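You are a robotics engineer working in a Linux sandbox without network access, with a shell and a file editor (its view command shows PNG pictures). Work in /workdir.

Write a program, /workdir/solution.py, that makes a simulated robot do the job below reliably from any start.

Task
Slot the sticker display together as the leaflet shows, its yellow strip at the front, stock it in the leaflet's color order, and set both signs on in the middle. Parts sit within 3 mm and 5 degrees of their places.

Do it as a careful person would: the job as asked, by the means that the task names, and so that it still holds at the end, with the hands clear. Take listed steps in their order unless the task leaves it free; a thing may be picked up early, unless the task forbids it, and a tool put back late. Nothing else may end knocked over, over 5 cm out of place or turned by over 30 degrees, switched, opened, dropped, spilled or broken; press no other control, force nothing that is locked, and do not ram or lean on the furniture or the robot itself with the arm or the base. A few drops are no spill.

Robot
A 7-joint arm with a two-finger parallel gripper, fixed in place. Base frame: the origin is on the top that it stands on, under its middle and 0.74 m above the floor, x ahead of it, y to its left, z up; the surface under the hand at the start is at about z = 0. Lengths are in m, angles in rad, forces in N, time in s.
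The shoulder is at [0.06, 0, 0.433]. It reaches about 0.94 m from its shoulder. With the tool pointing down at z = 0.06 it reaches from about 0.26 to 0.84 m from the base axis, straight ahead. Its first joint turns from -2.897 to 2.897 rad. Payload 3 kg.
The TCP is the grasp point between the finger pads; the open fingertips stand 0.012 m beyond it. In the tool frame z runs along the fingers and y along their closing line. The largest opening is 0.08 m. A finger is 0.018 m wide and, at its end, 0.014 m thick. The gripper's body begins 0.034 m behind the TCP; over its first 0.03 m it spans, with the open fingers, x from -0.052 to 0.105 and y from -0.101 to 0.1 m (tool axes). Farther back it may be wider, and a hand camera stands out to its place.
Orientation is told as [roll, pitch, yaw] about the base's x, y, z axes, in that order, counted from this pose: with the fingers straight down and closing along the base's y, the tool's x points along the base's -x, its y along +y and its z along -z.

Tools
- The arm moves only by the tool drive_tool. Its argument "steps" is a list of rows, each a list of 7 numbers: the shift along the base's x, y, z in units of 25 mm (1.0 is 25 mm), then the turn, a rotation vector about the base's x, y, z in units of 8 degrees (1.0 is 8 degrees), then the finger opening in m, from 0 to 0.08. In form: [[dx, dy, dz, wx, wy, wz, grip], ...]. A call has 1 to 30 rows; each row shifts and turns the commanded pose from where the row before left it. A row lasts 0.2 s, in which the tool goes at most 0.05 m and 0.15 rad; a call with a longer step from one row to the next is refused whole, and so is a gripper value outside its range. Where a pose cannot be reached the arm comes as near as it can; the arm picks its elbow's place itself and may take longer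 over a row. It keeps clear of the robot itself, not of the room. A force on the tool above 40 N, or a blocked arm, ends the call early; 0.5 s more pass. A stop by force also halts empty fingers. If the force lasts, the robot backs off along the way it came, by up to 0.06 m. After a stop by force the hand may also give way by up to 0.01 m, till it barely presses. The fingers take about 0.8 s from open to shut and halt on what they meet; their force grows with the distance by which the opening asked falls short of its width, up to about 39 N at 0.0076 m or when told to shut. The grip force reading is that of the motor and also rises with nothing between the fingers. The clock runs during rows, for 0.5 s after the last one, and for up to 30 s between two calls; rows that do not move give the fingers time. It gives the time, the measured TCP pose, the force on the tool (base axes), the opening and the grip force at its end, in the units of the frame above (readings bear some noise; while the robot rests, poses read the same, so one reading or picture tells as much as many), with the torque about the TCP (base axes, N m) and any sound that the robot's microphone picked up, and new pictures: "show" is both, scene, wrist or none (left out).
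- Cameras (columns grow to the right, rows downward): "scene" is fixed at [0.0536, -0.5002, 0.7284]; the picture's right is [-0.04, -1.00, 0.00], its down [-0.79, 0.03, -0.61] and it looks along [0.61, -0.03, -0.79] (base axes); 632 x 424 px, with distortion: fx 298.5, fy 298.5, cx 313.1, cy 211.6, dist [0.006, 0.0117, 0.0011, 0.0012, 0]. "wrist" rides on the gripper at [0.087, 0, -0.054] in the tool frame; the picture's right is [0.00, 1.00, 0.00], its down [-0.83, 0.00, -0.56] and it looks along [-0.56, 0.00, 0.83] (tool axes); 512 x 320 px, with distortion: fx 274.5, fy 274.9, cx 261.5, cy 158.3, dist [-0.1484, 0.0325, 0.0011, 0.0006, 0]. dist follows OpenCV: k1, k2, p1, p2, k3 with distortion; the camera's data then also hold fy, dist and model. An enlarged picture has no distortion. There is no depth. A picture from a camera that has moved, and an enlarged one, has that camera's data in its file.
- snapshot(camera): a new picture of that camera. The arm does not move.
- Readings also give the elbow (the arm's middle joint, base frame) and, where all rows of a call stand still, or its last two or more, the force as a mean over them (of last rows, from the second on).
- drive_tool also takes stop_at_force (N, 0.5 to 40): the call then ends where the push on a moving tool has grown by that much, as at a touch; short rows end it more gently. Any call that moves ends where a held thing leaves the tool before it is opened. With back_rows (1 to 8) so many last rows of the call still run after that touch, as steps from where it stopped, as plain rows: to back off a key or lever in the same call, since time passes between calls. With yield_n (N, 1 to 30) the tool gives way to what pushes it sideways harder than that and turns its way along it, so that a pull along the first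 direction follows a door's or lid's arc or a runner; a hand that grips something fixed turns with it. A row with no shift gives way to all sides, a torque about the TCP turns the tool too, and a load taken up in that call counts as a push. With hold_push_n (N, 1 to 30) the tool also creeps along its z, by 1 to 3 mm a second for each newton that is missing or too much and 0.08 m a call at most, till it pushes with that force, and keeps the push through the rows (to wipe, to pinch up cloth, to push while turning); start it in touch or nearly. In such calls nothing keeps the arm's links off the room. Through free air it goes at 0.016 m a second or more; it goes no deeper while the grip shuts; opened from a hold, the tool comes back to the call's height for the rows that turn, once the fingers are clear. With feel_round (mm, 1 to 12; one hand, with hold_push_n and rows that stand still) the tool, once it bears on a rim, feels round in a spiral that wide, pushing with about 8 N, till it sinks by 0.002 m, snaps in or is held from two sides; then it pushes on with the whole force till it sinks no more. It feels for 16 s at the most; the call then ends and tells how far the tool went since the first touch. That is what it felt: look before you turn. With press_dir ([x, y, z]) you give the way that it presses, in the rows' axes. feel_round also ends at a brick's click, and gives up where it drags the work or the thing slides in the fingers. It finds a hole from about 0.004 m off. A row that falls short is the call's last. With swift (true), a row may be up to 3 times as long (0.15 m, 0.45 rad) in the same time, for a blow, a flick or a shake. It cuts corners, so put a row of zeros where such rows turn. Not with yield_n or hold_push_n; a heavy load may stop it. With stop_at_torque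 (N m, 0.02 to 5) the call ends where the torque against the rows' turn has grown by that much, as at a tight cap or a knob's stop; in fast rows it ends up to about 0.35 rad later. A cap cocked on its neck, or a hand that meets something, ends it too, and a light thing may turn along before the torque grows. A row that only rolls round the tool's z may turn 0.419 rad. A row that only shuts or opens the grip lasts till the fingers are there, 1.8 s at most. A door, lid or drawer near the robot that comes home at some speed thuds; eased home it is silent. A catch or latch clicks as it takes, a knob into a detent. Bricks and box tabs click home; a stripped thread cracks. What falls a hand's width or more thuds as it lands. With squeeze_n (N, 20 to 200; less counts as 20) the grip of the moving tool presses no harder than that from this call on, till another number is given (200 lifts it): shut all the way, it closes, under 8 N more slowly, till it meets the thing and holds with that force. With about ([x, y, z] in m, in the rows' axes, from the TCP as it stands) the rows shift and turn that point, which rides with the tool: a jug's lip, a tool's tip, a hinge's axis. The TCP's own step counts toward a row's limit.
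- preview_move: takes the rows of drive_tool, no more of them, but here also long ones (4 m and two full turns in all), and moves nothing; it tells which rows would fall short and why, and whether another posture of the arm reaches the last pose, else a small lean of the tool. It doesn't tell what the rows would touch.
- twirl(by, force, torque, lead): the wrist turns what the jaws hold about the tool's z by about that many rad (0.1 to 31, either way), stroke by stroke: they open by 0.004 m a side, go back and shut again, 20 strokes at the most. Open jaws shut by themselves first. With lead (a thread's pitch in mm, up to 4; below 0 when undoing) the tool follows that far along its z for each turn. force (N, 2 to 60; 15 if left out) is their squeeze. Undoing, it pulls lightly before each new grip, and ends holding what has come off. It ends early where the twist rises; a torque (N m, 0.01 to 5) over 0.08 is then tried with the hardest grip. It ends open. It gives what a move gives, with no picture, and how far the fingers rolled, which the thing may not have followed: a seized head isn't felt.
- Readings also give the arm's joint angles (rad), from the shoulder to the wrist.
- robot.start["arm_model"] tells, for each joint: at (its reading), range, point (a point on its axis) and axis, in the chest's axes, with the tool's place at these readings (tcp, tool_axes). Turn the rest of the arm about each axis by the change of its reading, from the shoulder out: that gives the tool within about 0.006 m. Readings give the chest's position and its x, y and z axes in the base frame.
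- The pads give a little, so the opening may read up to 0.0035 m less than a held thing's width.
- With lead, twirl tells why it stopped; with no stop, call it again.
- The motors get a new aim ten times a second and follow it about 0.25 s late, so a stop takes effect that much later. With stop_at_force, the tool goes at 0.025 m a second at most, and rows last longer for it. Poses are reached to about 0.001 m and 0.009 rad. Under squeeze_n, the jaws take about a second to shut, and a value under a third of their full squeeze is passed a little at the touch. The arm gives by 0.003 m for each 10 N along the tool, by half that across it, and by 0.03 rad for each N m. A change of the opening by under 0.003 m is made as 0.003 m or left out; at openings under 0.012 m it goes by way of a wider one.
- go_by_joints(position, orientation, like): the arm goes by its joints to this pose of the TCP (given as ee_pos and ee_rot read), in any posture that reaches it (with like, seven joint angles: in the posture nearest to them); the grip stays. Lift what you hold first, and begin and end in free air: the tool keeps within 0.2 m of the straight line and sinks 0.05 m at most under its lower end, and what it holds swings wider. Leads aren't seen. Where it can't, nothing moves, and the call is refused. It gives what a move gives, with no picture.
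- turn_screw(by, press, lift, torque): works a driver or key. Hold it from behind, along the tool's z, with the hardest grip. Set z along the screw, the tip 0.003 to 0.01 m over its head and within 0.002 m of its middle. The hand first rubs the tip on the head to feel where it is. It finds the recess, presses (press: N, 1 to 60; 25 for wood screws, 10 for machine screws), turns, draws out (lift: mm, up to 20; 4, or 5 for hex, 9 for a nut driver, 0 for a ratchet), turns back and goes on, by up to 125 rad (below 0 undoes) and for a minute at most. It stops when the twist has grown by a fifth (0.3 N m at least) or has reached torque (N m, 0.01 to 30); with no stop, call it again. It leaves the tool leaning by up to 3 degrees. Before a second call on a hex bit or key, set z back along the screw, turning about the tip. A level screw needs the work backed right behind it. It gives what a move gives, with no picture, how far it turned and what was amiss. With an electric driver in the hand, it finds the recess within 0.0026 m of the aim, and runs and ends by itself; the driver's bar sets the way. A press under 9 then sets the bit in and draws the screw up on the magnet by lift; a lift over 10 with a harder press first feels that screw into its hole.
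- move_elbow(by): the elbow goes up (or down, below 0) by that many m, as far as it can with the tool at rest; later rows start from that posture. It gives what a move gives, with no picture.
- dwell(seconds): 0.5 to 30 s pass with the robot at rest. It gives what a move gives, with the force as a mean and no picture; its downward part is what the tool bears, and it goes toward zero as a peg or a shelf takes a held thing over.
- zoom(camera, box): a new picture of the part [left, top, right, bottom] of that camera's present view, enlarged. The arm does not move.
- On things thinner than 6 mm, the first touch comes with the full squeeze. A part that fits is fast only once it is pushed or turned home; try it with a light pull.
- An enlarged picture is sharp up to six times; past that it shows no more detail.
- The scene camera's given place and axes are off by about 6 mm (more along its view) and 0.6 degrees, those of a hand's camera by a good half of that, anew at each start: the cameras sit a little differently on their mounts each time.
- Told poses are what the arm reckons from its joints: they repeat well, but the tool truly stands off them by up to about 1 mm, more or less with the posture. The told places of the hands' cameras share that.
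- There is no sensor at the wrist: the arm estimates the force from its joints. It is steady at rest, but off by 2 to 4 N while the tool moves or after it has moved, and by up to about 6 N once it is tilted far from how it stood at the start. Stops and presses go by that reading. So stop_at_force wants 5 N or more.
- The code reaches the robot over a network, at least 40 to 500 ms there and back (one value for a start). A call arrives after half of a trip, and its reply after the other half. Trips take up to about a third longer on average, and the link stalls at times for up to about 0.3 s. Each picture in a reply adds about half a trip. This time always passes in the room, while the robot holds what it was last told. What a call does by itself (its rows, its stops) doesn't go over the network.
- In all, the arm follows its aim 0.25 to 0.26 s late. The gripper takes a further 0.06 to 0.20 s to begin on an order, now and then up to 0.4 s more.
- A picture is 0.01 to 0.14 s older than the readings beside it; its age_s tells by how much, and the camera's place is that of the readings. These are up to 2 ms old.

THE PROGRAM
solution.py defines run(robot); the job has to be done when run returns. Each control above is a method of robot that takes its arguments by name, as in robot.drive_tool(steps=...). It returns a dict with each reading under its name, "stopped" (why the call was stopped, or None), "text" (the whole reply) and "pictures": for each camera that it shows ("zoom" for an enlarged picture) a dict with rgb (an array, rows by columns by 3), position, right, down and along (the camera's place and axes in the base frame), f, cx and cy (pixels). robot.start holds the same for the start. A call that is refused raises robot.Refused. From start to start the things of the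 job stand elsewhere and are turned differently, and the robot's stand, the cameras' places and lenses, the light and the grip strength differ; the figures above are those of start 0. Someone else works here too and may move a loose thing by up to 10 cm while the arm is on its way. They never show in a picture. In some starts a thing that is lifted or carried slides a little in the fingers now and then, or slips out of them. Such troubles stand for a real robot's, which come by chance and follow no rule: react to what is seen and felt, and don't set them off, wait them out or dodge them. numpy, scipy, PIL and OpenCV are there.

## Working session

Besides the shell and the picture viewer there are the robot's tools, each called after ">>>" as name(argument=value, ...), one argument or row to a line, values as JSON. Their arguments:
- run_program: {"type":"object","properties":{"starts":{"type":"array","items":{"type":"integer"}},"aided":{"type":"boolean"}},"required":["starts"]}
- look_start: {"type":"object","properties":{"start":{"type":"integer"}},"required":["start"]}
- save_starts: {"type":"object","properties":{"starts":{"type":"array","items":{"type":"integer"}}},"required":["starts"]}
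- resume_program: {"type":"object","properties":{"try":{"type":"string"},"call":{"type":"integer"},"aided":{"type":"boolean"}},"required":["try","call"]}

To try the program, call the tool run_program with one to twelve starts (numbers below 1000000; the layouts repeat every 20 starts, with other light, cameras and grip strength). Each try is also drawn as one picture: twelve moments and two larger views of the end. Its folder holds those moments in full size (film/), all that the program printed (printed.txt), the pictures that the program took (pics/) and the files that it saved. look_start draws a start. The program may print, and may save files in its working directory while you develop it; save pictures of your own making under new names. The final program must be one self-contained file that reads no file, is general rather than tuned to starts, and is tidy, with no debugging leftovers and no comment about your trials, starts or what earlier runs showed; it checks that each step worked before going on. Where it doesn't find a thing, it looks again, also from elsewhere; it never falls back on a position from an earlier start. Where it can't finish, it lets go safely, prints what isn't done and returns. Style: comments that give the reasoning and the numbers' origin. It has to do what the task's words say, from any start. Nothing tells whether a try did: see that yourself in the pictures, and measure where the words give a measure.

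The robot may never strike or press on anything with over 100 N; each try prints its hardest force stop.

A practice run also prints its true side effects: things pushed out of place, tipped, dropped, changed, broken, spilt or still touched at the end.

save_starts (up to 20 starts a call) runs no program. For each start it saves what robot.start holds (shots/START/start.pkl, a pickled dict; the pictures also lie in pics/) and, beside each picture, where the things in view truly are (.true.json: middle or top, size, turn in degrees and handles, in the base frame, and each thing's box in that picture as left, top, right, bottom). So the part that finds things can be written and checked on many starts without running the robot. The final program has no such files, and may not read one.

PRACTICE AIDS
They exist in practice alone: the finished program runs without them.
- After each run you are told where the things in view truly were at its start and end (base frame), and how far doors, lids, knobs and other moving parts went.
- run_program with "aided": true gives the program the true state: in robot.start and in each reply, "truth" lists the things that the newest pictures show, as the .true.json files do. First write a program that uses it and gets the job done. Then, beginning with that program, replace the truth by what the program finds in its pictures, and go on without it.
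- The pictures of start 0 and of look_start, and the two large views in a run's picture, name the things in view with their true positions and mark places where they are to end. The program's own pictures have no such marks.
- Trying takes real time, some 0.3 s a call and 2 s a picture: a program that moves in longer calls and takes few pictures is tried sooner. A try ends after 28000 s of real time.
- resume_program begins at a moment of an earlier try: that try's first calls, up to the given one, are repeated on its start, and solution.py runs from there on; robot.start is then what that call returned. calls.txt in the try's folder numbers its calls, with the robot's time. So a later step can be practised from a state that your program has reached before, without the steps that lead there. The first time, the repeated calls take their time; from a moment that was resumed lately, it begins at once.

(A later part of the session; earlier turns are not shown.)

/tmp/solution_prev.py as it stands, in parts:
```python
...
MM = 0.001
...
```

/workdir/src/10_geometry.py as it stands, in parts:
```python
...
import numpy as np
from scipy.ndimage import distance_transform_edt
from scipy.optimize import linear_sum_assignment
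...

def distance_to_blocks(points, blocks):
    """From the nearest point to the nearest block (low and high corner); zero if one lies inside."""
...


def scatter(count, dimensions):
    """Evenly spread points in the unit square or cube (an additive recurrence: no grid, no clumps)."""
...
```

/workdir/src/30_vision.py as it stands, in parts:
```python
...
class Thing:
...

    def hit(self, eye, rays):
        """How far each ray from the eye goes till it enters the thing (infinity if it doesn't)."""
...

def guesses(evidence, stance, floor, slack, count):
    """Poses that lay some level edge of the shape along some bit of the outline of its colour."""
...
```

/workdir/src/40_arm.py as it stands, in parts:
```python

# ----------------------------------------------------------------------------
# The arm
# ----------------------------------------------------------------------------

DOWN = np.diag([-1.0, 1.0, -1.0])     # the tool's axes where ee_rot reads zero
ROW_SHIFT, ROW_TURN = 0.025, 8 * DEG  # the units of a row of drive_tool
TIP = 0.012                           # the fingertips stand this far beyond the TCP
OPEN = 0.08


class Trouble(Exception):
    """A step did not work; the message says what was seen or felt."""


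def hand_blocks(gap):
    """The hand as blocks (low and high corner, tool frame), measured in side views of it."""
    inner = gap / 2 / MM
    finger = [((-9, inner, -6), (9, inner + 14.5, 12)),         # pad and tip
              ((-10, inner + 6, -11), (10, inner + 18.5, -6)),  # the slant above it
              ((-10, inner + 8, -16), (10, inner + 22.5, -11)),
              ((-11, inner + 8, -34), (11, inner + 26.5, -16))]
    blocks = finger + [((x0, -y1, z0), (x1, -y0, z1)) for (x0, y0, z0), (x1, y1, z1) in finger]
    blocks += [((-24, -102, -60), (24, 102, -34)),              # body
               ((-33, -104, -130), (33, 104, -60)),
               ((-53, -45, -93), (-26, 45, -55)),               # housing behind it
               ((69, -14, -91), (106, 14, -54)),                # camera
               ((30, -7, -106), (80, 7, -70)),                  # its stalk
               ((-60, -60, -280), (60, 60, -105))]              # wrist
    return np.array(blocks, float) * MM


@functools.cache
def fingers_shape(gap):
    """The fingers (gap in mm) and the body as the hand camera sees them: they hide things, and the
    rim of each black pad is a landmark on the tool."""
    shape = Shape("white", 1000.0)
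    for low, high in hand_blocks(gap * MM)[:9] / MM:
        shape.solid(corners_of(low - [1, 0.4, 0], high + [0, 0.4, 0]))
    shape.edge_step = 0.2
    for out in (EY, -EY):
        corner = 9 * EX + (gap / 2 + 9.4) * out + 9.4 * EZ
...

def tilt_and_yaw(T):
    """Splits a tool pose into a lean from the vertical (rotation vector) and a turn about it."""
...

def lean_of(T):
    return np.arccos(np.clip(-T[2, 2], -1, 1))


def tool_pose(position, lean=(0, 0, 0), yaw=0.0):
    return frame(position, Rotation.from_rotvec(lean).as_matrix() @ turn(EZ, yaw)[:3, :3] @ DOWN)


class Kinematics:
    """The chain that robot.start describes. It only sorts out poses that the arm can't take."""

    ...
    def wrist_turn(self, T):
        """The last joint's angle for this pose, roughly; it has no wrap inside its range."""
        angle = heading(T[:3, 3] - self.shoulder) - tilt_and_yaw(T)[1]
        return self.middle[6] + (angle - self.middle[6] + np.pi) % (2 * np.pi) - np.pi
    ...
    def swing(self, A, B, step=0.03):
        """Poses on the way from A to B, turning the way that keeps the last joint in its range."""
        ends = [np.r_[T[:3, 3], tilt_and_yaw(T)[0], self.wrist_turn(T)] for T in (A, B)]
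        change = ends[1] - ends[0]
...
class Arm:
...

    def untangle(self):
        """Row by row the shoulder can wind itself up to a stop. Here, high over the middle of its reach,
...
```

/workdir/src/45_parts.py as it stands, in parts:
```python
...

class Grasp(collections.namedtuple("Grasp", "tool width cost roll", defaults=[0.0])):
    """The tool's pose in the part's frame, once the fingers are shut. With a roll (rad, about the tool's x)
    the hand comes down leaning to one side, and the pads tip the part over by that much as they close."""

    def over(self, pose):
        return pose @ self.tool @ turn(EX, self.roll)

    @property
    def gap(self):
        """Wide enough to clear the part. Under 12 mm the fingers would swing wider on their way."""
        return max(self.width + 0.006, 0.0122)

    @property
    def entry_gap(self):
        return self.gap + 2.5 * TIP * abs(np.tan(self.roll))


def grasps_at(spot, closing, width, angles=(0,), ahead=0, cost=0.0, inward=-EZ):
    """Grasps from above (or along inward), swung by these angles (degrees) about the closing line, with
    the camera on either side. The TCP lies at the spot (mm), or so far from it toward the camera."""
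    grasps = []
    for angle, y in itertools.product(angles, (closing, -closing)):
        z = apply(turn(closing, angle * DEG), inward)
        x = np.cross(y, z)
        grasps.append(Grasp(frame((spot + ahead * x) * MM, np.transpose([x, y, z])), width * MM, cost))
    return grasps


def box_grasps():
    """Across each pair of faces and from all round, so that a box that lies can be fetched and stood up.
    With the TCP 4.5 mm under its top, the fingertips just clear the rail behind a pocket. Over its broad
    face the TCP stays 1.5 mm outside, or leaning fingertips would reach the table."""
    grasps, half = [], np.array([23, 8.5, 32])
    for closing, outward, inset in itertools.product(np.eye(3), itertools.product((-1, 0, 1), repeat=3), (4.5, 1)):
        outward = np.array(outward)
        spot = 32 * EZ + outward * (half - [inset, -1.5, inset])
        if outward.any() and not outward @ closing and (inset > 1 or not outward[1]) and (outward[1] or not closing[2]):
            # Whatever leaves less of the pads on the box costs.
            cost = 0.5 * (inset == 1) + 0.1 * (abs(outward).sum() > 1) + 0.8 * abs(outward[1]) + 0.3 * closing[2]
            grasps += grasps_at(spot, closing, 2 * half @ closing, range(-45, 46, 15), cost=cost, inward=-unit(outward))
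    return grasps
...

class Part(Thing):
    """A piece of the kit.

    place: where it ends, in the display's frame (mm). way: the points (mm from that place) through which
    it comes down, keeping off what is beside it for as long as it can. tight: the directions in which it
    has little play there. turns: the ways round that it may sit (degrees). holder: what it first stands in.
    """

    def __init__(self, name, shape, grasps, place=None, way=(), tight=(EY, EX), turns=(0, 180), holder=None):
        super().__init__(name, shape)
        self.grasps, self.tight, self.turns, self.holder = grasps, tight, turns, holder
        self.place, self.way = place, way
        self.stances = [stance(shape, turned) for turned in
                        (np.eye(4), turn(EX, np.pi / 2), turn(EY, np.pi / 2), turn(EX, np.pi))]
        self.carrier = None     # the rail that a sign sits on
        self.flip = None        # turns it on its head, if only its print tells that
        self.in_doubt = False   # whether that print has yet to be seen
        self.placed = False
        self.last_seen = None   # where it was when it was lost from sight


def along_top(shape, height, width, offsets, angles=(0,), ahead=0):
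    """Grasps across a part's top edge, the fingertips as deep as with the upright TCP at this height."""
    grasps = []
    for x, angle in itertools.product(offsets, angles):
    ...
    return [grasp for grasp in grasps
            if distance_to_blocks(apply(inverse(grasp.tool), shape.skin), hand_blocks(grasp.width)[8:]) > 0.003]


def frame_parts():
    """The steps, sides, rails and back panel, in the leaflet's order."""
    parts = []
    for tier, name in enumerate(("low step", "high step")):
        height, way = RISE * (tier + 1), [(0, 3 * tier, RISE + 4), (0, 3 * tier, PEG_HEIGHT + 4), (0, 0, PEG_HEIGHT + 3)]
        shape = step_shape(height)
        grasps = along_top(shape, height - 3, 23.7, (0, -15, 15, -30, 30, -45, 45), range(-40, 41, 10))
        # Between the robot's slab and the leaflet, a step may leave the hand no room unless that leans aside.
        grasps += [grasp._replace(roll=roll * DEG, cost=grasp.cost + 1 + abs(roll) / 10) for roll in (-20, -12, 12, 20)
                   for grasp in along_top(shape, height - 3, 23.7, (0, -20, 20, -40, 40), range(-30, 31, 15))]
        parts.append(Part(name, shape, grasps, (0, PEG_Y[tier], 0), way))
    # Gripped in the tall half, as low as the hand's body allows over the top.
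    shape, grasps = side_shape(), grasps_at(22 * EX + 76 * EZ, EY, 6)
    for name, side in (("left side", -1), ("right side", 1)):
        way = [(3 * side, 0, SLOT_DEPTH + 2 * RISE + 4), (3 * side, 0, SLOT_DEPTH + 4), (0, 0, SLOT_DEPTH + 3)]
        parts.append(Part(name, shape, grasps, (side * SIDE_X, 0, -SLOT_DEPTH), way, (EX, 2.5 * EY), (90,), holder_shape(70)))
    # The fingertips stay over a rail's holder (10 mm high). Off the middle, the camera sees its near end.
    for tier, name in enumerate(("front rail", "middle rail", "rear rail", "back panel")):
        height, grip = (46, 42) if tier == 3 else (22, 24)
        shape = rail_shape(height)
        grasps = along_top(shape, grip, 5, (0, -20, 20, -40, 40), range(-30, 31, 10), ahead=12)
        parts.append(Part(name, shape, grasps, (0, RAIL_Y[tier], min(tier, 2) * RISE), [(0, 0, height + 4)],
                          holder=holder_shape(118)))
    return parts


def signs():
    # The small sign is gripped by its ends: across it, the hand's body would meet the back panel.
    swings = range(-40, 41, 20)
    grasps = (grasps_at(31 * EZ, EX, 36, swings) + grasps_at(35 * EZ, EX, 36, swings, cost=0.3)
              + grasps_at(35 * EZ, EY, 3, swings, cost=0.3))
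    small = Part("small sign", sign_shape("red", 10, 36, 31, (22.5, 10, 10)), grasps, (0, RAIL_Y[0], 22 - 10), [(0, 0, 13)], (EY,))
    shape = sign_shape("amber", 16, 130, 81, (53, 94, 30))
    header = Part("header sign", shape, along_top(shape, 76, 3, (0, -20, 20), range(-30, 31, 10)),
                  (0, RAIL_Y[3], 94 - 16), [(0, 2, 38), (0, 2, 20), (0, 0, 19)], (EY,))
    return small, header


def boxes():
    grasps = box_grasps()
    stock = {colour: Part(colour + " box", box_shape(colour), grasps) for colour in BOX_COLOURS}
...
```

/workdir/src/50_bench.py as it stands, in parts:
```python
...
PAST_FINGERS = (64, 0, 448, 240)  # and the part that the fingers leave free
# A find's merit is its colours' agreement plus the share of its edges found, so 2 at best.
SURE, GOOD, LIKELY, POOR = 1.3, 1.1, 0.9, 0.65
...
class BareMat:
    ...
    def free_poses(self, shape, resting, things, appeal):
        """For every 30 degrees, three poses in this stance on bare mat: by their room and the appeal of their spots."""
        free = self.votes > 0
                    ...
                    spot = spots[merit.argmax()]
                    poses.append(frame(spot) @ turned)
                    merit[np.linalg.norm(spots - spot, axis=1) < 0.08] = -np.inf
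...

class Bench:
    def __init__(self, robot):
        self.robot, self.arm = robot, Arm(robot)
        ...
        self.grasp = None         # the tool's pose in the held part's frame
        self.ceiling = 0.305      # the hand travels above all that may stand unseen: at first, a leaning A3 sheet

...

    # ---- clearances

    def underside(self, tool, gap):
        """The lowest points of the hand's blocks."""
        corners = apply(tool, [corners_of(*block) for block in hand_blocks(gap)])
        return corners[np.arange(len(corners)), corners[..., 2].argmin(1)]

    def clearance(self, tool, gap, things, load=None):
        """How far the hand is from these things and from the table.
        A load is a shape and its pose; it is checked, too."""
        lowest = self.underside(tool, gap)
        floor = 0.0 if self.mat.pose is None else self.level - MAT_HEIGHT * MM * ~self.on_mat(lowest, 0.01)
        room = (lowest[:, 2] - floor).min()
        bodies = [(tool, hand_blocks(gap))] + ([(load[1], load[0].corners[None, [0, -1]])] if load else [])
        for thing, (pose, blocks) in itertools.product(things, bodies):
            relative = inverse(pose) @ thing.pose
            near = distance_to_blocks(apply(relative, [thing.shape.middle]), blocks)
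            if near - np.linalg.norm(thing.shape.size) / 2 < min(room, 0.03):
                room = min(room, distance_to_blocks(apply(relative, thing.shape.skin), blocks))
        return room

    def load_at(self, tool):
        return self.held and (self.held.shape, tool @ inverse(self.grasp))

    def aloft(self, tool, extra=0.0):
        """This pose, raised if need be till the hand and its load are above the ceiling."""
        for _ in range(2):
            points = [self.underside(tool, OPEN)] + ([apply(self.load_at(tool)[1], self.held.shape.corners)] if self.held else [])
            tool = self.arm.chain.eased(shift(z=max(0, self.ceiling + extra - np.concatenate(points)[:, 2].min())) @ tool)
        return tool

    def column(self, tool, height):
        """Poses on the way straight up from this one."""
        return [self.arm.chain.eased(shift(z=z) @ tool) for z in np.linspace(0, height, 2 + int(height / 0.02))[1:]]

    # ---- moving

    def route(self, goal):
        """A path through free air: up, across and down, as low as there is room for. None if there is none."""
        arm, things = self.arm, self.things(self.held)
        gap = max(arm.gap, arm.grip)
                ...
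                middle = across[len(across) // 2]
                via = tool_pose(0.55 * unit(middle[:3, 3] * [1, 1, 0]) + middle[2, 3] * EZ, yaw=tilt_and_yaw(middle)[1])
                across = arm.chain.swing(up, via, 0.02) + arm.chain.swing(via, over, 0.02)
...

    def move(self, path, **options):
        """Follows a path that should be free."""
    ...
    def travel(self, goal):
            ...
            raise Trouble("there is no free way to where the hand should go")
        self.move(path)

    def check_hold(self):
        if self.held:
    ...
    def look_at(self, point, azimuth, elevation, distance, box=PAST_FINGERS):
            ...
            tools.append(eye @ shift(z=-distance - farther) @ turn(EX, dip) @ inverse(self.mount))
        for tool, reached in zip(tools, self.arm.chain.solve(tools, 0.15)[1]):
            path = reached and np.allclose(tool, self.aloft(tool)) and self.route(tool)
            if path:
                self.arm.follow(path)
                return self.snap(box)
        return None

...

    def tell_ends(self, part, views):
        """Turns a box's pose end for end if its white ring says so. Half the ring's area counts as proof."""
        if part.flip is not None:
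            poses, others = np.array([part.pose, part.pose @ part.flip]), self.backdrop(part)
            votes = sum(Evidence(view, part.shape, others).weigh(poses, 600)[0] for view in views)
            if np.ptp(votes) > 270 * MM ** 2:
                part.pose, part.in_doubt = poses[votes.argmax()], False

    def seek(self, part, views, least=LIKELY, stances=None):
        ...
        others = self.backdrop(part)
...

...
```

```bash
cd /workdir && grep -h -B3 -A1 "blocked" runs/019_start71/log.txt | cut -c1-420 | head -40
```

```text
[252  408s]   parked at (-108 -113 -10) up [-0.  1. -0.]
[252  408s] RED BOX real 1963 cpu 51
[257  424s]   last look 1.70 (-0.2 -0.6 0.1)(-0.0 0.1 0.0)  TRUE-est (0 1 1) tilt 90/90 yaw -0
[258  426s] STOPPED stopped in row 6: the arm was blocked; the commanded pose is now the measured one | time_s: 426.0 ee_pos: [0.5708, -0.2932, 0.0315] ee_rot: [0.0, 0.794, -3.067] contact_force: [0.8, 2.5, 2.5] torque: [-0.13, -0.11, -0.19] finger_gap: 0.0518 grasp_force: 0.1 joint angles: [-1.15, 1.178, 0.358, 2.004, -0.813, -0.532, -3.475] elbow: [0.2181, -0.2821, 0.4819] joints allow a turn about 
[258  426s] TROUBLE in move : the arm fell 4 mm and 0 degrees short (stopped in row 6: the arm was blocked; the commanded pose is now the measured one)
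[258  426s]   RECOVER None
[260  430s] RED BOX real 2050 cpu 55
[264  437s]   last look 1.71 (0.2 -0.3 -0.1)(-0.0 0.2 0.0)  TRUE-est (0 1 2) tilt 90/90 yaw -0
[265  439s] STOPPED stopped in row 6: the arm was blocked (hand on something outside); the commanded pose is now the measured one | time_s: 439.0 ee_pos: [0.5716, -0.2927, 0.0309] ee_rot: [0.003, 0.787, -3.063] contact_force: [1.1, 1.1, 4.5] torque: [-0.07, 0.28, -0.17] finger_gap: 0.0538 grasp_force: 0.1 joint angles: [-1.136, 1.175, 0.346, 2.0, -0.813, -0.534, -3.464] elbow: [0.2211, -0.2799, 0.483] joints allow a 
[265  439s] TROUBLE in move : the arm fell 4 mm and 0 degrees short (stopped in row 6: the arm was blocked (hand on something outside); the commanded pose is now the measured one)
[265  439s]   RECOVER None
```

```bash
cd /workdir && python - <<'E'
def sub(path, old, new, count=1):
    s=open(path).read()
    assert s.count(old)>=1, (path, old[:60])
    assert count!=1 or s.count(old)==1, ('many', path, old[:60])
    open(path,'w').write(s.replace(old,new))
def cut(path, start, end, new):
    s=open(path).read(); i=s.index(start); j=s.index(end,i) if end else len(s)
    open(path,'w').write(s[:i]+new+s[j:])
open('dev/ed.py','w').write('''def sub(path, old, new, count=1):
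    s=open(path).read()
    assert s.count(old)>=1, (path, old[:60])
    assert count!=1 or s.count(old)==1, ('many', path, old[:60])
    open(path,'w').write(s.replace(old,new))
def cut(path, start, end, new):
    s=open(path).read(); i=s.index(start); j=s.index(end,i) if end else len(s)
    open(path,'w').write(s[:i]+new+s[j:])
G,K,V,A,P,B,N,J=['/workdir/src/'+f+'.py' for f in ('10_geometry','20_kit','30_vision','40_arm','45_parts','50_bench','55_plans','60_job')]
''')
exec(open('dev/ed.py').read())
cut(A,'def tilt_and_yaw','def tool_pose','''def lean_of(T):
    return np.arccos(np.clip(-T[..., 2, 2], -1, 1))


def yaw_of(T):
    """What is left of a tool pose without its lean: a turn about the vertical."""
    return np.arctan2(-T[..., 1, 0] - T[..., 0, 1], T[..., 1, 1] - T[..., 0, 0])


''')
sub(A,'''        angle = heading(T[:3, 3] - self.shoulder) - tilt_and_yaw(T)[1]''','''        angle = np.arctan2(T[..., 1, 3] - self.shoulder[1], T[..., 0, 3] - self.shoulder[0]) - yaw_of(T)''')
sub(A,'''        ends = [np.r_[T[:3, 3], tilt_and_yaw(T)[0], self.wrist_turn(T)] for T in (A, B)]''','''        ends = [np.r_[T[:3, 3], unit(np.cross(-EZ, T[:3, 2])) * lean_of(T), self.wrist_turn(T)] for T in (A, B)]''')
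sub(B,'yaw=tilt_and_yaw(middle)[1]','yaw=yaw_of(middle)')
cut(A,'    def untangle(self):',None,'''    def unwind(self):
        """Takes the plainest posture for the present pose: the elbow straight over the line to the hand."""
        with contextlib.suppress(self.robot.Refused):
            self.read(self.robot.go_by_joints(position=self.reading["ee_pos"], orientation=self.reading["ee_rot"],
                                              like=[0, 0, 0, 2.0, 0, 0.8, 0]))
            self.aim = self.told


''')
sub(A,'def hand_blocks(gap):','''@functools.lru_cache
def hand_blocks(gap):''')
sub(A,'''@functools.cache
def fingers_shape''','''def lowest(tools, blocks):
    """The height of each block's lowest corner, for one tool pose or many."""
    up = tools[..., None, 2, :3]
    return tools[..., None, 2, 3] + np.minimum(up * blocks[:, 0], up * blocks[:, 1]).sum(-1)


@functools.cache
def fingers_shape''')

# ---- parts
cut(P,'class Grasp(','def grasps_at','''class Grasp(collections.namedtuple("Grasp", "tool width cost roll", defaults=[0.0])):
    """The tool's pose in the part's frame, once the fingers are shut. With a roll (rad, about the tool's x)
    the hand comes down leaning to one side, and the pads tip the part over by that much as they close."""

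    def over(self, pose, back=0.0):
        """The tool as it is about to grip the part at this pose, or so far back: as straight up as the gripped faces allow."""
        across = (pose @ self.tool)[:3, 1]
        return shift(*back * unit(EZ - across[2] * across)) @ pose @ self.tool @ turn(EX, self.roll)

    @property
    def gap(self):
        """Wide enough to clear the part. Under 12 mm the fingers would swing wider on their way."""
        return max(self.width + 0.006, 0.0122)

    @property
    def entry_gap(self):
        return self.gap + 2.5 * TIP * abs(np.tan(self.roll))


class Way(collections.namedtuple("Way", "points rims nudges")):
    """How a part comes down to a place, in mm from there and in the display's axes.

    points: x, y, z and maybe a tilt about x (degrees). They keep it off what is beside it for as long as can be.
    rims: the heights at which it may land on something. nudges: the shifts to try then, each both ways.
    """

    def frames(self, top=np.inf):
        """The ends of the rows from this height on. The arm stops 0.25 s late and gives by 1 mm for 2.6 N,
        so near a rim and at the bottom it goes 1.3 mm a row: that keeps a touch near 10 N."""
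        points = np.array([(*point, 0)[:4] for point in self.points[::-1]], float)
        heights = [*points[:, 2], *(rim + 1.8 - 1.3 * k for rim in (*self.rims, 0) for k in range(6))]
        z = np.unique(np.minimum(heights, top))[::-1]
        x, y, _, tilt = (np.interp(z, points[:, 2], column) for column in points.T)
        return twist(np.c_[x * MM, y * MM, z * MM, np.outer(tilt * DEG, EX)])


STRAIGHT_DOWN = Way([(0, 0, 8)], (5, -5), ())     # onto the mat, from 7 mm too early to 10 mm too late


''')
cut(P,'class Part(Thing):','def along_top','''class Part(Thing):
    """A piece of the kit.

    place: where it ends, in the display's frame (mm). turns: the ways round that it may sit there (degrees).
    holder: what it first stands in. firm: whether it bears the gripper's full squeeze.
    """

    def __init__(self, name, shape, grasps, place=None, way=None, turns=(0, 180), holder=None, firm=False):
        super().__init__(name, shape)
        self.grasps, self.place, self.way, self.turns, self.holder, self.firm = grasps, place, way, turns, holder, firm
        self.stances = [stance(shape, turned) for turned in
                        (np.eye(4), turn(EX, np.pi / 2), turn(EY, np.pi / 2), turn(EX, np.pi))]
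        self.carrier = None     # the rail that a sign sits on
        self.flip = None        # turns it on its head, if only its print tells that
        self.in_doubt = False   # whether it needs a close look before it is gripped
        self.placed = False
        self.last_seen = None   # where it was when it was lost from sight

    @property
    def upright(self):
        return self.pose[2, 2] > 0.99


''')
cut(P,'def frame_parts():',None,'''def frame_parts():
    """The steps, sides, rails and back panel, in the leaflet's order."""
    parts, nudges = [], (0.6 * EY, 0.6 * EX, 1.2 * EY, 1.2 * EX)
    for tier, name in enumerate(("low step", "high step")):
        height = RISE * (tier + 1)
        shape = step_shape(height)
        grasps = along_top(shape, height - 3, 23.7, (0, -15, 15, -30, 30, -45, 45), range(-40, 41, 10))
        # Between the robot's slab and the leaflet, a step may leave the hand no room unless that leans aside.
        grasps += [grasp._replace(roll=roll * DEG, cost=grasp.cost + 1 + abs(roll) / 10) for roll in (-20, -12, 12, 20)
                   for grasp in along_top(shape, height - 3, 23.7, (0, -20, 20, -40, 40), range(-30, 31, 15))]
        way = Way([(0, 3 * tier, RISE + 4), (0, 3 * tier, PEG_HEIGHT + 5), (0, 0, PEG_HEIGHT + 3)], [PEG_HEIGHT], nudges)
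        parts.append(Part(name, shape, grasps, (0, PEG_Y[tier], 0), way, firm=True))
    # A side is gripped in its tall half, as low as the hand's body allows over the top. A push on its far end
    # would swivel it between the pads, so it dips its back corner into the slot first (by 2.5 mm, at 3 degrees),
    # and the slot then guides the rest.
    shape, grasps = side_shape(), grasps_at(22 * EX + 76 * EZ, EY, 6)
    for name, side in (("left side", -1), ("right side", 1)):
        way = Way([(3 * side, -1.5, SLOT_DEPTH + 2 * RISE + 6, -3), (3 * side, -1.5, 16, -3), (0, -1.5, 14, -3),
                   (0, -1.5, 8.5, -3), (0, 0.3, 6.5, -3), (0, 0.3, 3)], (SLOT_DEPTH + 2.5, 5),
                  (0.6 * EX, 1.2 * EX, 1.2 * EY, 1.8 * EX))
        parts.append(Part(name, shape, grasps, (side * SIDE_X, 0, -SLOT_DEPTH), way, [90], holder_shape(70), True))
    # The fingertips stay over a rail's holder (10 mm high). Off the middle, the camera sees its near end.
    for tier, name in enumerate(("front rail", "middle rail", "rear rail", "back panel")):
        height, grip = (46, 42) if tier == 3 else (22, 24)
        shape = rail_shape(height)
        grasps = along_top(shape, grip, 5, (0, -20, 20, -40, 40), range(-30, 31, 10), ahead=12)
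        way = Way([(0, 0, height + 4)], (height, height / 2), nudges)
        parts.append(Part(name, shape, grasps, (0, RAIL_Y[tier], min(tier, 2) * RISE), way, holder=holder_shape(118), firm=True))
    return parts


def signs():
    # The small sign is gripped by its ends: across it, the hand's body would meet the back panel.
    # If it lies, only the corners of leaning fingertips get at them.
    swings, nudges = range(-40, 41, 20), np.outer((0.5, 1, 1.5, 2), EY)
    grasps = (grasps_at(31 * EZ, EX, 36, swings) + grasps_at(35 * EZ, EX, 36, swings, cost=0.3)
              + grasps_at(35 * EZ, EY, 3, swings, cost=0.3))
    for side in (-1, 1):
        grasps += grasps_at(13 * side * EY + 22 * EZ, EX, 36, [-45 * side], cost=1.0)
    small = Part("small sign", sign_shape("red", 10, 36, 31, (22.5, 10, 10)), grasps, (0, RAIL_Y[0], 22 - 10),
                 Way([(0, 0, 13)], [10], nudges))
    shape = sign_shape("amber", 16, 130, 81, (53, 94, 30))
    header = Part("header sign", shape, along_top(shape, 76, 3, (0, -20, 20), range(-30, 31, 10)), (0, RAIL_Y[3], 94 - 16),
                  Way([(0, 2, 38), (0, 2, 21), (0, 0, 19)], [16], nudges))
    return small, header


def boxes():
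    grasps = box_grasps()
    stock = {colour: Part(colour + " box", box_shape(colour), grasps) for colour in BOX_COLOURS}
    for box in stock.values():
        box.flip = shift(z=box.shape.size[2]) @ turn(EY, np.pi)
    return stock


def assign(box, row, column):
    """Gives a box its place. Rows count from the front and columns from the left; a row is stocked from the right."""
    # A row has 5 mm to spare, and most of that is kept for the last box to go in. A sign's foot reaches
    # 1.6 mm into the middle of the front pocket and of the back one, so those rows stand off it.
    box.place = ((column - 1) * BOX_PITCH + (0.2, 0.8, 0.4)[column], (RAIL_Y[row] + RAIL_Y[row + 1]) / 2 + 0.6 * (1 - row), row * RISE)
    # It passes its neighbour's top at 64 mm, the side and the rail behind it at 46, the rail before it at 22.
    x, y = -2.5 * (column > 0), -1.5 + 0.6 * (row == 2)
    inward = EX if column == 0 else -EX
    box.way = Way([(-2.5, y, 68), (-2.5, y, 53), (x, y, 50), (x, y, 32), (x, 0, 28), (x, 0, 15), (0, 0, 10)],
                  (46, 22), (inward, EY, 2 * inward))
    return box


''')
E
python - <<'E'
exec(open('/workdir/dev/off.py').read().split("if __name__")[0])
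s,h=signs()
for g in s.grasps[-4:]:
    print(g.tool.round(3)[:3]); print(apply(g.tool,[(9e-3,0,.012),(-9e-3,0,.012)]).round(4))
E
```

```text
[[-0.     1.     0.     0.   ]
 [ 0.707  0.     0.707 -0.013]
 [ 0.707  0.    -0.707  0.022]]
[[ 0.      0.0018  0.0199]
 [ 0.     -0.0109  0.0072]]
[[ 0.    -1.     0.     0.   ]
 [-0.707 -0.     0.707 -0.013]
 [-0.707 -0.    -0.707  0.022]]
[[ 0.     -0.0109  0.0072]
 [ 0.      0.0018  0.0199]]
[[ 0.     1.     0.     0.   ]
 [ 0.707  0.    -0.707  0.013]
 [-0.707  0.    -0.707  0.022]]
[[ 0.      0.0109  0.0072]
 [ 0.     -0.0018  0.0199]]
[[ 0.    -1.     0.     0.   ]
 [-0.707 -0.    -0.707  0.013]
 [ 0.707 -0.    -0.707  0.022]]
[[ 0.     -0.0018  0.0199]
 [ 0.      0.0109  0.0072]]
```

```bash
cd /workdir && python - <<'E'
exec(open('dev/ed.py').read())
sub(P,'[-45 * side], cost=1.0','[-49 * side], cost=1.0')
sub(P,'''        parts.append(Part(name, shape, grasps, (0, PEG_Y[tier], 0), way, firm=True))
''','''        parts.append(Part(name, shape, grasps, (0, PEG_Y[tier], 0), way, firm=True))
        del parts[-1].stances[1:]       # on its head, a step is the same step
''')
sub(P,'''        self.carrier = None     # the rail''','''        self.rests = self.stances[:1]       # how it may be set down on its way
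        self.carrier = None     # the rail''')
sub(P,'''        box.flip = shift(z=box.shape.size[2]) @ turn(EY, np.pi)
''','''        box.flip = shift(z=box.shape.size[2]) @ turn(EY, np.pi)
        box.rests += [stance(box.shape, turn(axis, np.pi / 2)) for axis in (EX, -EX, EY, -EY)]
''')
# geometry
cut(G,'def distance_to_blocks','def scatter','''def distances_to_blocks(points, blocks):
    """From each point to the nearest block (low and high corner); zero if it lies inside."""
    outside = np.maximum(0, np.maximum(blocks[:, None, 0] - points, points - blocks[:, None, 1]))
    return np.sqrt((outside ** 2).sum(2).min(0))


''')
sub(P,'distance_to_blocks(apply(inverse(grasp.tool), shape.skin), hand_blocks(grasp.width)[8:]) > 0.003','distances_to_blocks(apply(inverse(grasp.tool), shape.skin), hand_blocks(grasp.width)[8:]).min() > 0.003')

# vision
cut(V,'def guesses(',None,'''def guesses(evidence, stance, floor, slack, count, tumbled):
    """Poses that lay some level edge of the shape along some bit of the outline of its colour."""
    rng, shape = np.random.default_rng(0), evidence[0].shape
    places, ways = apply(stance, shape.edges[:, 0]), shape.edges[:, 1] @ stance[:3, :3].T
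    level = np.nonzero((abs(ways[:, 2]) < 0.01) & ~shape.edges[:, 4].any(1))[0]
    outlines = []
    for e in evidence:
        patch = cv2.morphologyEx((e.votes[0] > 0.1).astype(np.uint8), cv2.MORPH_OPEN, np.ones((2, 2), np.uint8))
        lines = [c[:, 0] for c in cv2.findContours(patch, cv2.RETR_LIST, cv2.CHAIN_APPROX_NONE)[0] if len(c) > 24]
        chords = np.concatenate([np.c_[c, np.roll(c, 14, 0)] for c in lines] + [np.zeros((0, 4))]).reshape(-1, 2, 2)
        chords = chords[e.view.shows(chords, 2).all(1) & np.isfinite(floor(e.view.on_level(chords[:, 0], 0.03)))]
        outlines += [(e.view, chords)] if len(chords) else []
    poses = [np.zeros((0, 4, 4))]
    for view, chords in outlines:
        n = count // len(outlines)
        edge, chord = rng.choice(level, n), rng.choice(chords, n)
        underside = floor(view.on_level(chord[:, 0], 0.01 + places[edge, 2])) + rng.uniform(-slack, slack, n)
        a, b = (view.on_level(chord[:, k], np.nan_to_num(underside) + places[edge, 2]) for k in (0, 1))
        yaw = heading((b - a).T) - heading(ways[edge].T) + np.pi * rng.integers(2, size=n)
        turned = twist(np.outer(yaw, [0, 0, 0, 0, 0, 1]))
        if tumbled:     # two turns leave the edge on its line in the picture: about itself, and in the rays' plane
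            for axis, most in ((b - a, 45), (np.cross(b - a, a - view.pose[:3, 3]), 30)):
                turned = twist(np.c_[np.zeros((n, 3)), unit(axis) * rng.uniform(-most, most, (n, 1)) * DEG]) @ turned
        turned[:, :3, 3] = (a + b) / 2 - np.einsum("nij,nj->ni", turned[:, :3, :3], places[edge])
        poses.append(turned[abs(turned[:, 2, 3] - floor(turned[:, :3, 3])) <= slack] @ stance)
    return np.concatenate(poses)


def search(thing, views, others, stances, floor, slack=0.003, lean=0.0, tumbled=False):
    """Looks for a thing that rests in one of these stances: exactly, leaning by about so much round its x,
    or tumbled any way from there. floor(points) gives the height of its underside there, give or take the slack,
    and nan where it can't be. Returns (merit, pose) of the best find."""
    shape, finds = thing.shape, [(0.0, None)]
    evidence = [Evidence(view, shape, others) for view in views]
    for stance in stances if views else ():
        poses = guesses(evidence, stance, floor, slack, 9000 if tumbled else 3000, tumbled)
        votes = sum(e.weigh(poses, 64)[0] for e in evidence) if len(poses) else np.zeros(0)
        order = np.argsort(-votes)
        poses = poses[order[votes[order] > 0.5 * votes.max(initial=0)]]
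        x, y, z = np.ptp(apply(stance, shape.corners), axis=0)
        pivot = inverse(stance) @ shift(z=z / 2 * tumbled)
        tilts = 0.015 / np.maximum([y, x], z) if tumbled else np.array([lean, 0])
        rough = np.r_[0.003 + 0.05 * x, 0.003 + 0.05 * y, 0.005 if tumbled else 0.001, tilts, 0.008 / max(x, y)]
        fine = np.r_[0.003, 0.003, min(slack, 0.008), np.minimum(tilts, 0.05) + 0.004, 0.05]
        # Colour alone may favour a look-alike, so the three best places each get to show their edges.
        for _ in range(3):
            if not len(poses) or max(merit for merit, _ in finds) > 1.5:
                break
            offsets = apply(stance @ inverse(poses[0]), poses[:, :3, :3] @ shape.middle + poses[:, :3, 3])
            here = (abs(offsets[:, :2]) < 0.015 + 0.25 * np.array([x, y])).all(1)
            watching = [e for e in evidence if e.weigh(poses[:1], 32)[1].any()]
            if watching:
                pose = climb(watching, poses[here][:30 if tumbled else 10], pivot, rough, 20 if tumbled else 12)[0]
                trial = Thing(thing.name, shape, pose)
                share, _ = fit([trial], [e.view for e in watching], others, pose @ pivot, fine)
                sums = np.array([e.weigh(trial.pose[None], 400)[:, 0] for e in watching])
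                if (sums[:, 1] / sums[:, 2]).sum() > 0.4 and abs(trial.bottom - floor(trial.middle)) < 2.3 * slack:
                    finds.append((sums[:, 0].sum() / sums[:, 1].sum() + share, trial.pose))
            poses = poses[~here]
    return max(finds, key=lambda find: find[0])


''')
sub(V,'''    def hit(self, eye, rays):''','''    @property
    def bottom(self):
        return apply(self.pose, self.shape.vertices)[:, 2].min()

    def hit(self, eye, rays):''')

# bench
sub(B,'''# A find's merit''','''CLOSE_UP = (128, 40, 384, 200)
# A find's merit''')
sub(B,'''"""For every 30 degrees, three poses in this stance on bare mat: by their room and the appeal of their spots."""''','''"""For every 30 degrees, the three best poses in this stance on bare mat. Each comes with its
        merit: its room (m) plus the appeal of its spot."""''')
sub(B,'poses.append(frame(spot) @ turned)','poses.append((frame(spot) @ turned, merit.max()))')
sub(B,'class Bench:\n','''class Obstacles:
    """The skins of some things, as one cloud of points."""
    FAR = 0.02

    def __init__(self, things):
        skins = [apply(thing.pose, thing.shape.skin) for thing in things]
        self.things, self.points = things, np.concatenate(skins)
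        self.owners = np.repeat(np.arange(len(things)), [len(skin) for skin in skins])

    def distances(self, pose, blocks):
        """How far each thing is from these blocks, given in this frame. FAR stands for more."""
        points = apply(inverse(pose), self.points)
        near = ((points > blocks[:, 0].min(0) - self.FAR) & (points < blocks[:, 1].max(0) + self.FAR)).all(1)
        distances = np.full(len(self.things), self.FAR)
        np.minimum.at(distances, self.owners[near], distances_to_blocks(points[near], blocks))
        return distances


class Bench:
''')
sub(B,'''        self.ceiling = 0.305 ''','''        self.mishaps = []         # tool poses at which a step went wrong
        self.ceiling = 0.305 ''')
cut(B,'    # ---- clearances','    def move(self','''    # ---- clearances

    def headroom(self, tool, gap):
        """How far the hand is above the mat or the table. All but the fingers are known less well, by 4 mm."""
        corners = apply(tool, [corners_of(*block) for block in hand_blocks(gap)])
        floor = 0.0 if self.mat.pose is None else self.level - MAT_HEIGHT * MM * ~self.on_mat(corners, 0.01)
        return ((corners[..., 2] - floor).min(1) - 0.004 * (np.arange(len(corners)) >= 8)).min()

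    def is_free(self, tool, obstacles):
        """Whether the hand and its load have 15 mm all round at this pose."""
        bodies = [(tool, hand_blocks(max(self.arm.gap, self.arm.grip)))]
        if self.held:
            bodies.append((tool @ inverse(self.grasp), self.held.shape.corners[None, [0, -1]]))
        return all(obstacles.distances(*body).min() > 0.015 for body in bodies)

    def underside(self, tool):
        """The height of the lowest point of the hand or its load."""
        heights = lowest(tool, hand_blocks(OPEN))
        if self.held:
            heights = np.r_[heights, lowest(tool @ inverse(self.grasp), self.held.shape.corners[None, [0, -1]])]
        return heights.min()

    def aloft(self, tool, extra=0.0):
        """This pose, raised if need be till the hand and its load are above the ceiling."""
        for _ in range(2):
            tool = self.arm.chain.eased(shift(z=max(0, self.ceiling + extra - self.underside(tool))) @ tool)
        return tool

    def column(self, tool, height):
        """Poses on the way straight up from this one."""
        return [self.arm.chain.eased(shift(z=z) @ tool) for z in np.linspace(0, height, 2 + int(height / 0.02))[1:]]

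    # ---- moving

    def lowered(self, poses, obstacles, first, last):
        """A way across that has been let down as far as there is room, so that a load that slips has no far fall.
        It rises and falls only once, and keeps above the first and the last height at its ends."""
        heights = []
        for tool in poses:
            drop, most = 0.0, self.underside(tool) - self.level - 0.028     # the signs' stands are 20 mm high
            while drop < most and self.is_free(shift(z=-min(drop + 0.012, most)) @ tool, obstacles):
                drop = min(drop + 0.012, most)
            heights.append(tool[2, 3] - drop)
        heights = maximum_filter1d([first, *heights, last], 3)[1:-1]
        heights = np.minimum(np.maximum.accumulate(heights), np.maximum.accumulate(heights[::-1])[::-1])
        return [self.arm.chain.eased(shift(z=z - tool[2, 3]) @ tool) for z, tool in zip(heights, poses)]

    def route(self, goal):
        """A path through free air: up, across and down. None if there is none."""
        arm, obstacles = self.arm, Obstacles(self.things(self.held))
        for extra, detour in itertools.product((0, 0.04, 0.09, 0.2), (False, True)):
            up, over = self.aloft(arm.pose, extra), self.aloft(goal, extra)
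            across = arm.chain.swing(up, over, 0.02)
            if detour:      # by way of an easy pose: upright, at middle reach
                middle = across[len(across) // 2]
                via = tool_pose(0.55 * unit(middle[:3, 3] * [1, 1, 0]) + middle[2, 3] * EZ, yaw=yaw_of(middle))
                across = arm.chain.swing(up, via, 0.02) + arm.chain.swing(via, over, 0.02)
            across = [self.aloft(T) for T in across]
            if not all(self.is_free(T, obstacles) for T in across if min(apart(T, up)[0], apart(T, over)[0]) > 0.03):
                continue
            ways = [[up] + across]
            if self.held and all(part.pose is not None for part in self.parts):
                ways.insert(0, self.lowered(ways[0], obstacles, arm.pose[2, 3], goal[2, 3]))
            for way in ways:
                if arm.chain.solve(way + [goal], 0.03)[1].all():
                    rise, fall = (self.column(end, (top - end)[2, 3]) for end, top in ((arm.pose, way[0]), (goal, way[-1])))
                    return rise + way[1:] + fall[::-1] + [goal]
        return None

''')
sub(G,'import distance_transform_edt','import distance_transform_edt, maximum_filter1d')
sub(B,'''        self.move(path)

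''','''        self.move(path, pace=0.03 if self.held else 0.045)

    def unwind(self):
        """Row by row, the arm's first and third joints can wind up against each other till one meets its stop.
        High over the middle of its reach there is room to undo that."""
        if abs(self.arm.reading["joint angles"][2]) > 0.9 and not self.held:
            self.arm.follow(self.route(tool_pose((0.55, 0, 0.45))) or [self.arm.pose])
            if self.arm.pose[2, 3] > 0.44:
                self.arm.unwind()

''')
sub(B,'''        for tool, reached in zip(tools, self.arm.chain.solve(tools, 0.15)[1]):
            path = reached and np.allclose(tool, self.aloft(tool)) and self.route(tool)
            if path:
                self.arm.follow(path)
                return self.snap(box)
''','''        self.unwind()
        obstacles = Obstacles(self.things(self.held))
        for tool, reached in zip(tools, self.arm.chain.solve(tools, 0.15)[1]):
            fit_for_it = reached and np.allclose(tool, self.aloft(tool))
            if fit_for_it and all(self.is_free(T, obstacles) for T in [tool] + self.column(tool, 0.2)):
                if path := self.route(tool):
                    self.arm.follow(path)
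                    return self.snap(box)
''')
cut(B,'    def tell_ends','    def find_parts','''    def tell_ends(self, part, views):
        """Turns a box's pose end for end if its white ring says so. Half the ring's area counts as proof.
        Returns whether its ends are beyond doubt."""
        if part.flip is None:
            return True
        poses, others = np.array([part.pose, part.pose @ part.flip]), self.backdrop(part)
        votes = sum(Evidence(view, part.shape, others).weigh(poses, 600)[0] for view in views)
        if np.ptp(votes) > 270 * MM ** 2:
            part.pose = poses[votes.argmax()]
        return np.ptp(votes) > 270 * MM ** 2

    def haunt(self, part):
        """The floor on which a part is sought: all of it, or that round where it was last seen."""
        return self.floor if part.last_seen is None else within(part.last_seen, 0.25, self.floor)

    def settle(self, part, pose, views):
        """Takes a find in one of the part's stances as its pose."""
        part.pose, part.last_seen = pose, None
        if not part.carrier:    # a sign's stand raises it; all else rests on the floor, which pins its depth
            part.pose = shift(z=self.floor(part.middle) - part.bottom) @ pose
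            fit([part], views, self.backdrop(part), frame(part.middle), [0.004, 0.004, 0, 0, 0, 0.03], (5, 3, 2, 2))

    def seek(self, part, views, least=LIKELY, stances=None):
        """Searches these views for a loose part, and keeps its pose if the find has that much merit."""
        merit, pose = search(part, views, self.backdrop(part), stances or part.stances, self.haunt(part))
        if merit > least:
            self.settle(part, pose, views)
            # From afar, the small sign covers too few pixels to be sure of.
            part.in_doubt = not (self.tell_ends(part, views) and part.upright and merit > SURE and part.shape.size[0] > 0.04)
        return merit > least

    def stray_colour(self, part, views):
        """The spots at which these views show the part's colour though no known thing accounts for it."""
        spots = [np.zeros((0, 3))]
        for view in views:
            patch = (Evidence(view, part.shape, self.backdrop()).votes[0] > 0.5).astype(np.uint8)
            pixels = 2 * np.argwhere(cv2.erode(patch, np.ones((5, 5), np.uint8))[::2, ::2])[:, ::-1]
            spots.append(view.on_level(pixels, self.level + 0.02))
        spots = np.concatenate(spots)
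        return spots[np.isfinite(self.haunt(part)(spots))]

    def study(self, part, spot):
        """Looks closely, from three sides, at a part that may lie anyhow near this spot, or lean on something.
        Returns whether it was made out."""
        looks = [self.look_at(spot, heading(spot) / DEG + swerve, 60, 0.28, CLOSE_UP) for swerve in (0, 120, -120)]
        views, others, floor = [view for view in looks if view], self.backdrop(part), within(spot, 0.1, self.floor)
        merit, pose = search(part, views, others, part.stances, floor)
        tumbled = (0.0, None) if merit > 1.6 else search(
            part, views, others, part.stances, lambda points: floor(points) + 0.03, 0.035, tumbled=True)
        part.pose, part.in_doubt = None, False
        if tumbled[0] > max(merit + 0.1, GOOD):
            part.pose, part.last_seen = tumbled[1], None
        elif merit > GOOD:
            self.settle(part, pose, views)
        if part.pose is not None:
            self.tell_ends(part, views)
        return part.pose is not None

''')
sub(B,'part.pose is not None and part.pose[2, 2] > 0.9]','part.pose is not None and part.upright]')

open(N,'w').write('''# ----------------------------------------------------------------------------
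# Planning: a chain of carries takes a part from stop to stop, till it is in its place
# ----------------------------------------------------------------------------

PICK, PUT = 0, 1
LEAST_ROOM = (0.0015, 0.0005)   # for the hand as it picks a part, and as it puts one: then the part guides it
MOST_LEAN = 50 * DEG
CARRY_PRICE = 3.0               # on a scale where the hand's leaning by one radian costs 1

# A stop has a price for setting the part down there, and one for leaving it there.
Stop = collections.namedtuple("Stop", "pose price end_price")
# The hands are the tool poses and openings that the carry needs room for; blockers are the loose things in that room.
Carry = collections.namedtuple("Carry", "part grasp opening goal hands blockers")


class Chains:
    """The prices of picking and of putting a part, at each stop and with each grasp. Stop 0 is where it is.
    They start out hopeful, and only those on the cheapest chain are checked, over and over, till that one stands."""

    def __init__(self, bench, part, stops, loose):
        self.bench, self.part, self.kinematics = bench, part, bench.arm.chain
        self.stops = [Stop(part.pose, np.inf, np.inf)] + stops
        self.grasps = [Grasp(bench.grasp, bench.held_gap + 0.001, 0)] if part is bench.held else part.grasps
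        self.obstacles = Obstacles(bench.things(part))
        self.movable = np.array([thing in loose for thing in self.obstacles.things])
        poses, stop_prices, self.end_prices = map(np.array, zip(*self.stops))
        floors = np.minimum(lowest(poses, part.shape.corners[None, [0, -1]])[:, 0], bench.level)
        self.prices = np.stack([self.hopeful_prices(grasp, poses, floors) for grasp in self.grasps], -1)
        self.prices[PUT] += stop_prices[:, None]
        self.within_reach, self.rooms = set(), {}
        if part is bench.held:
            self.prices[PICK, 0], self.rooms[PICK, 0, 0] = 0, np.full(len(self.movable), Obstacles.FAR)

    def hopeful_prices(self, grasp, poses, floors):
        """Leaning costs, and so do a wrist near its stop, a long turn of it, and the likes of what went wrong before."""
        tools = poses @ np.array([grasp.tool @ turn(EX, grasp.roll), grasp.tool])[:, None]
        lean, wrist = lean_of(tools), self.kinematics.wrist_turn(tools)
        prices = lean + 0.02 * (wrist - self.kinematics.middle[6]) ** 2
        prices[PICK] += CARRY_PRICE + grasp.cost
        prices[PICK, 0] += 0.05 * abs(wrist[PICK, 0] - self.kinematics.wrist_turn(self.bench.arm.pose))
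        prices[PUT] += 0.05 * abs(wrist[PUT] - wrist[PICK, 0])
        for mishap in self.bench.mishaps:       # alike means within 15 mm and 20 degrees
            prices += 1.5 * np.exp(-(((tools - mishap) / [0.5, 0.5, 0.5, 0.015]) ** 2).sum((-2, -1)))
        return np.where((lean < MOST_LEAN) & (lowest(tools, hand_blocks(grasp.gap)).min(-1) > floors), prices, np.inf)

    def tool(self, kind, s, g):
        return self.grasps[g].over(self.stops[s].pose) if kind == PICK else self.stops[s].pose @ self.grasps[g].tool

    def hands(self, kind, s, g):
        """The tool poses and openings on the way to a stop and from it, the lowest first."""
        grasp, tool = self.grasps[g], self.tool(kind, s, g)
        if kind == PICK:
            near = grasp.over(self.stops[s].pose, 0.02)
            return [(T, grasp.entry_gap) for T in [tool, between(tool, near, 0.5), near] + self.bench.column(near, 0.08)]
        # Shut, the pads may overhang the part and land on the one beside it.
        return [(T, gap) for gap, height in ((grasp.gap, 0.1), (grasp.width - 0.002, 0.02))
                for T in [tool] + self.bench.column(tool, height)]

    def check_reach(self, kind, s):
        """The first 15 mm up must go without a change of lean: the part may still be in its holder."""
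        hopefuls = np.nonzero(np.isfinite(self.prices[kind, s]))[0]
        poses = [T for g in hopefuls for tool in [self.tool(kind, s, g)]
                 for T in (tool, shift(z=0.015) @ tool, self.kinematics.eased(shift(z=0.12) @ tool))]
        self.prices[kind, s, hopefuls[~self.kinematics.solve(poses)[1].reshape(-1, 3).all(1)]] = np.inf
        self.within_reach.add((kind, s))

    def check_room(self, kind, s, g):
        """Tight room costs, and a loose thing in the way costs more than a carry."""
        hands, rooms = self.hands(kind, s, g), Obstacles.FAR
        for tool, gap in hands:
            rooms = np.minimum(rooms, self.obstacles.distances(tool, hand_blocks(gap)))
            if rooms[~self.movable].min() < LEAST_ROOM[kind]:
                break
        blocked = rooms < LEAST_ROOM[kind]
        if blocked[~self.movable].any() or self.bench.headroom(*hands[0]) < LEAST_ROOM[PUT]:
            self.prices[kind, s, g] = np.inf
        tightness = max(0, (1, 0.5)[kind] - rooms[~blocked].min() / 0.008)
        self.prices[kind, s, g] += tightness + 1.5 * CARRY_PRICE * blocked.sum()
        self.rooms[kind, s, g] = rooms

    def cheapest(self):
        """The picks and puts of the cheapest chain of up to four carries, by the prices so far."""
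        to_go = self.end_prices
        for _ in range(4):
            onward = self.prices[PUT] + to_go[:, None]
            totals = self.prices[PICK] + onward.min(0)
            to_go, before = np.minimum(to_go, totals.min(1)), to_go
            if (to_go == before).all():
                break
        chain, s = [], 0
        while to_go[s] < self.end_prices[s]:
            g = totals[s].argmin()
            chain += [(PICK, s, g), (PUT, s := onward[:, g].argmin(), g)]
        return chain

    def first_carry(self):
        """The first carry of the cheapest chain that stands the checks; or None."""
        for _ in range(1500):       # some ten seconds' worth
            chain = self.cheapest()
            unchecked = [link for link in chain if link not in self.rooms]
            if not unchecked:
                return self.carry(*chain[:2]) if chain else None
            for kind, s, g in unchecked:
                if (kind, s) not in self.within_reach:
                    self.check_reach(kind, s)
                if np.isfinite(self.prices[kind, s, g]):
                    self.check_room(kind, s, g)
                if np.isinf(self.prices[kind, s, g]):
                    break
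        return None

    def carry(self, pick, put):
        grasp, tool = self.grasps[pick[2]], self.tool(*pick)
        # Room to spare goes into a wider opening, unless that takes a finger down to the floor.
        spare = min(self.rooms[pick].min() - 0.002, self.bench.headroom(tool, grasp.entry_gap) / (abs(tool[2, 1]) + 0.01))
        blocked = (self.rooms[pick] < LEAST_ROOM[PICK]) | (self.rooms[put] < LEAST_ROOM[PUT])
        return Carry(self.part, grasp, min(OPEN, grasp.entry_gap + np.clip(spare, 0, 0.012)), self.stops[put[1]].pose,
                     self.hands(*pick) + self.hands(*put), list(itertools.compress(self.obstacles.things, blocked)))


''')
E
```

```text
(no output)
```

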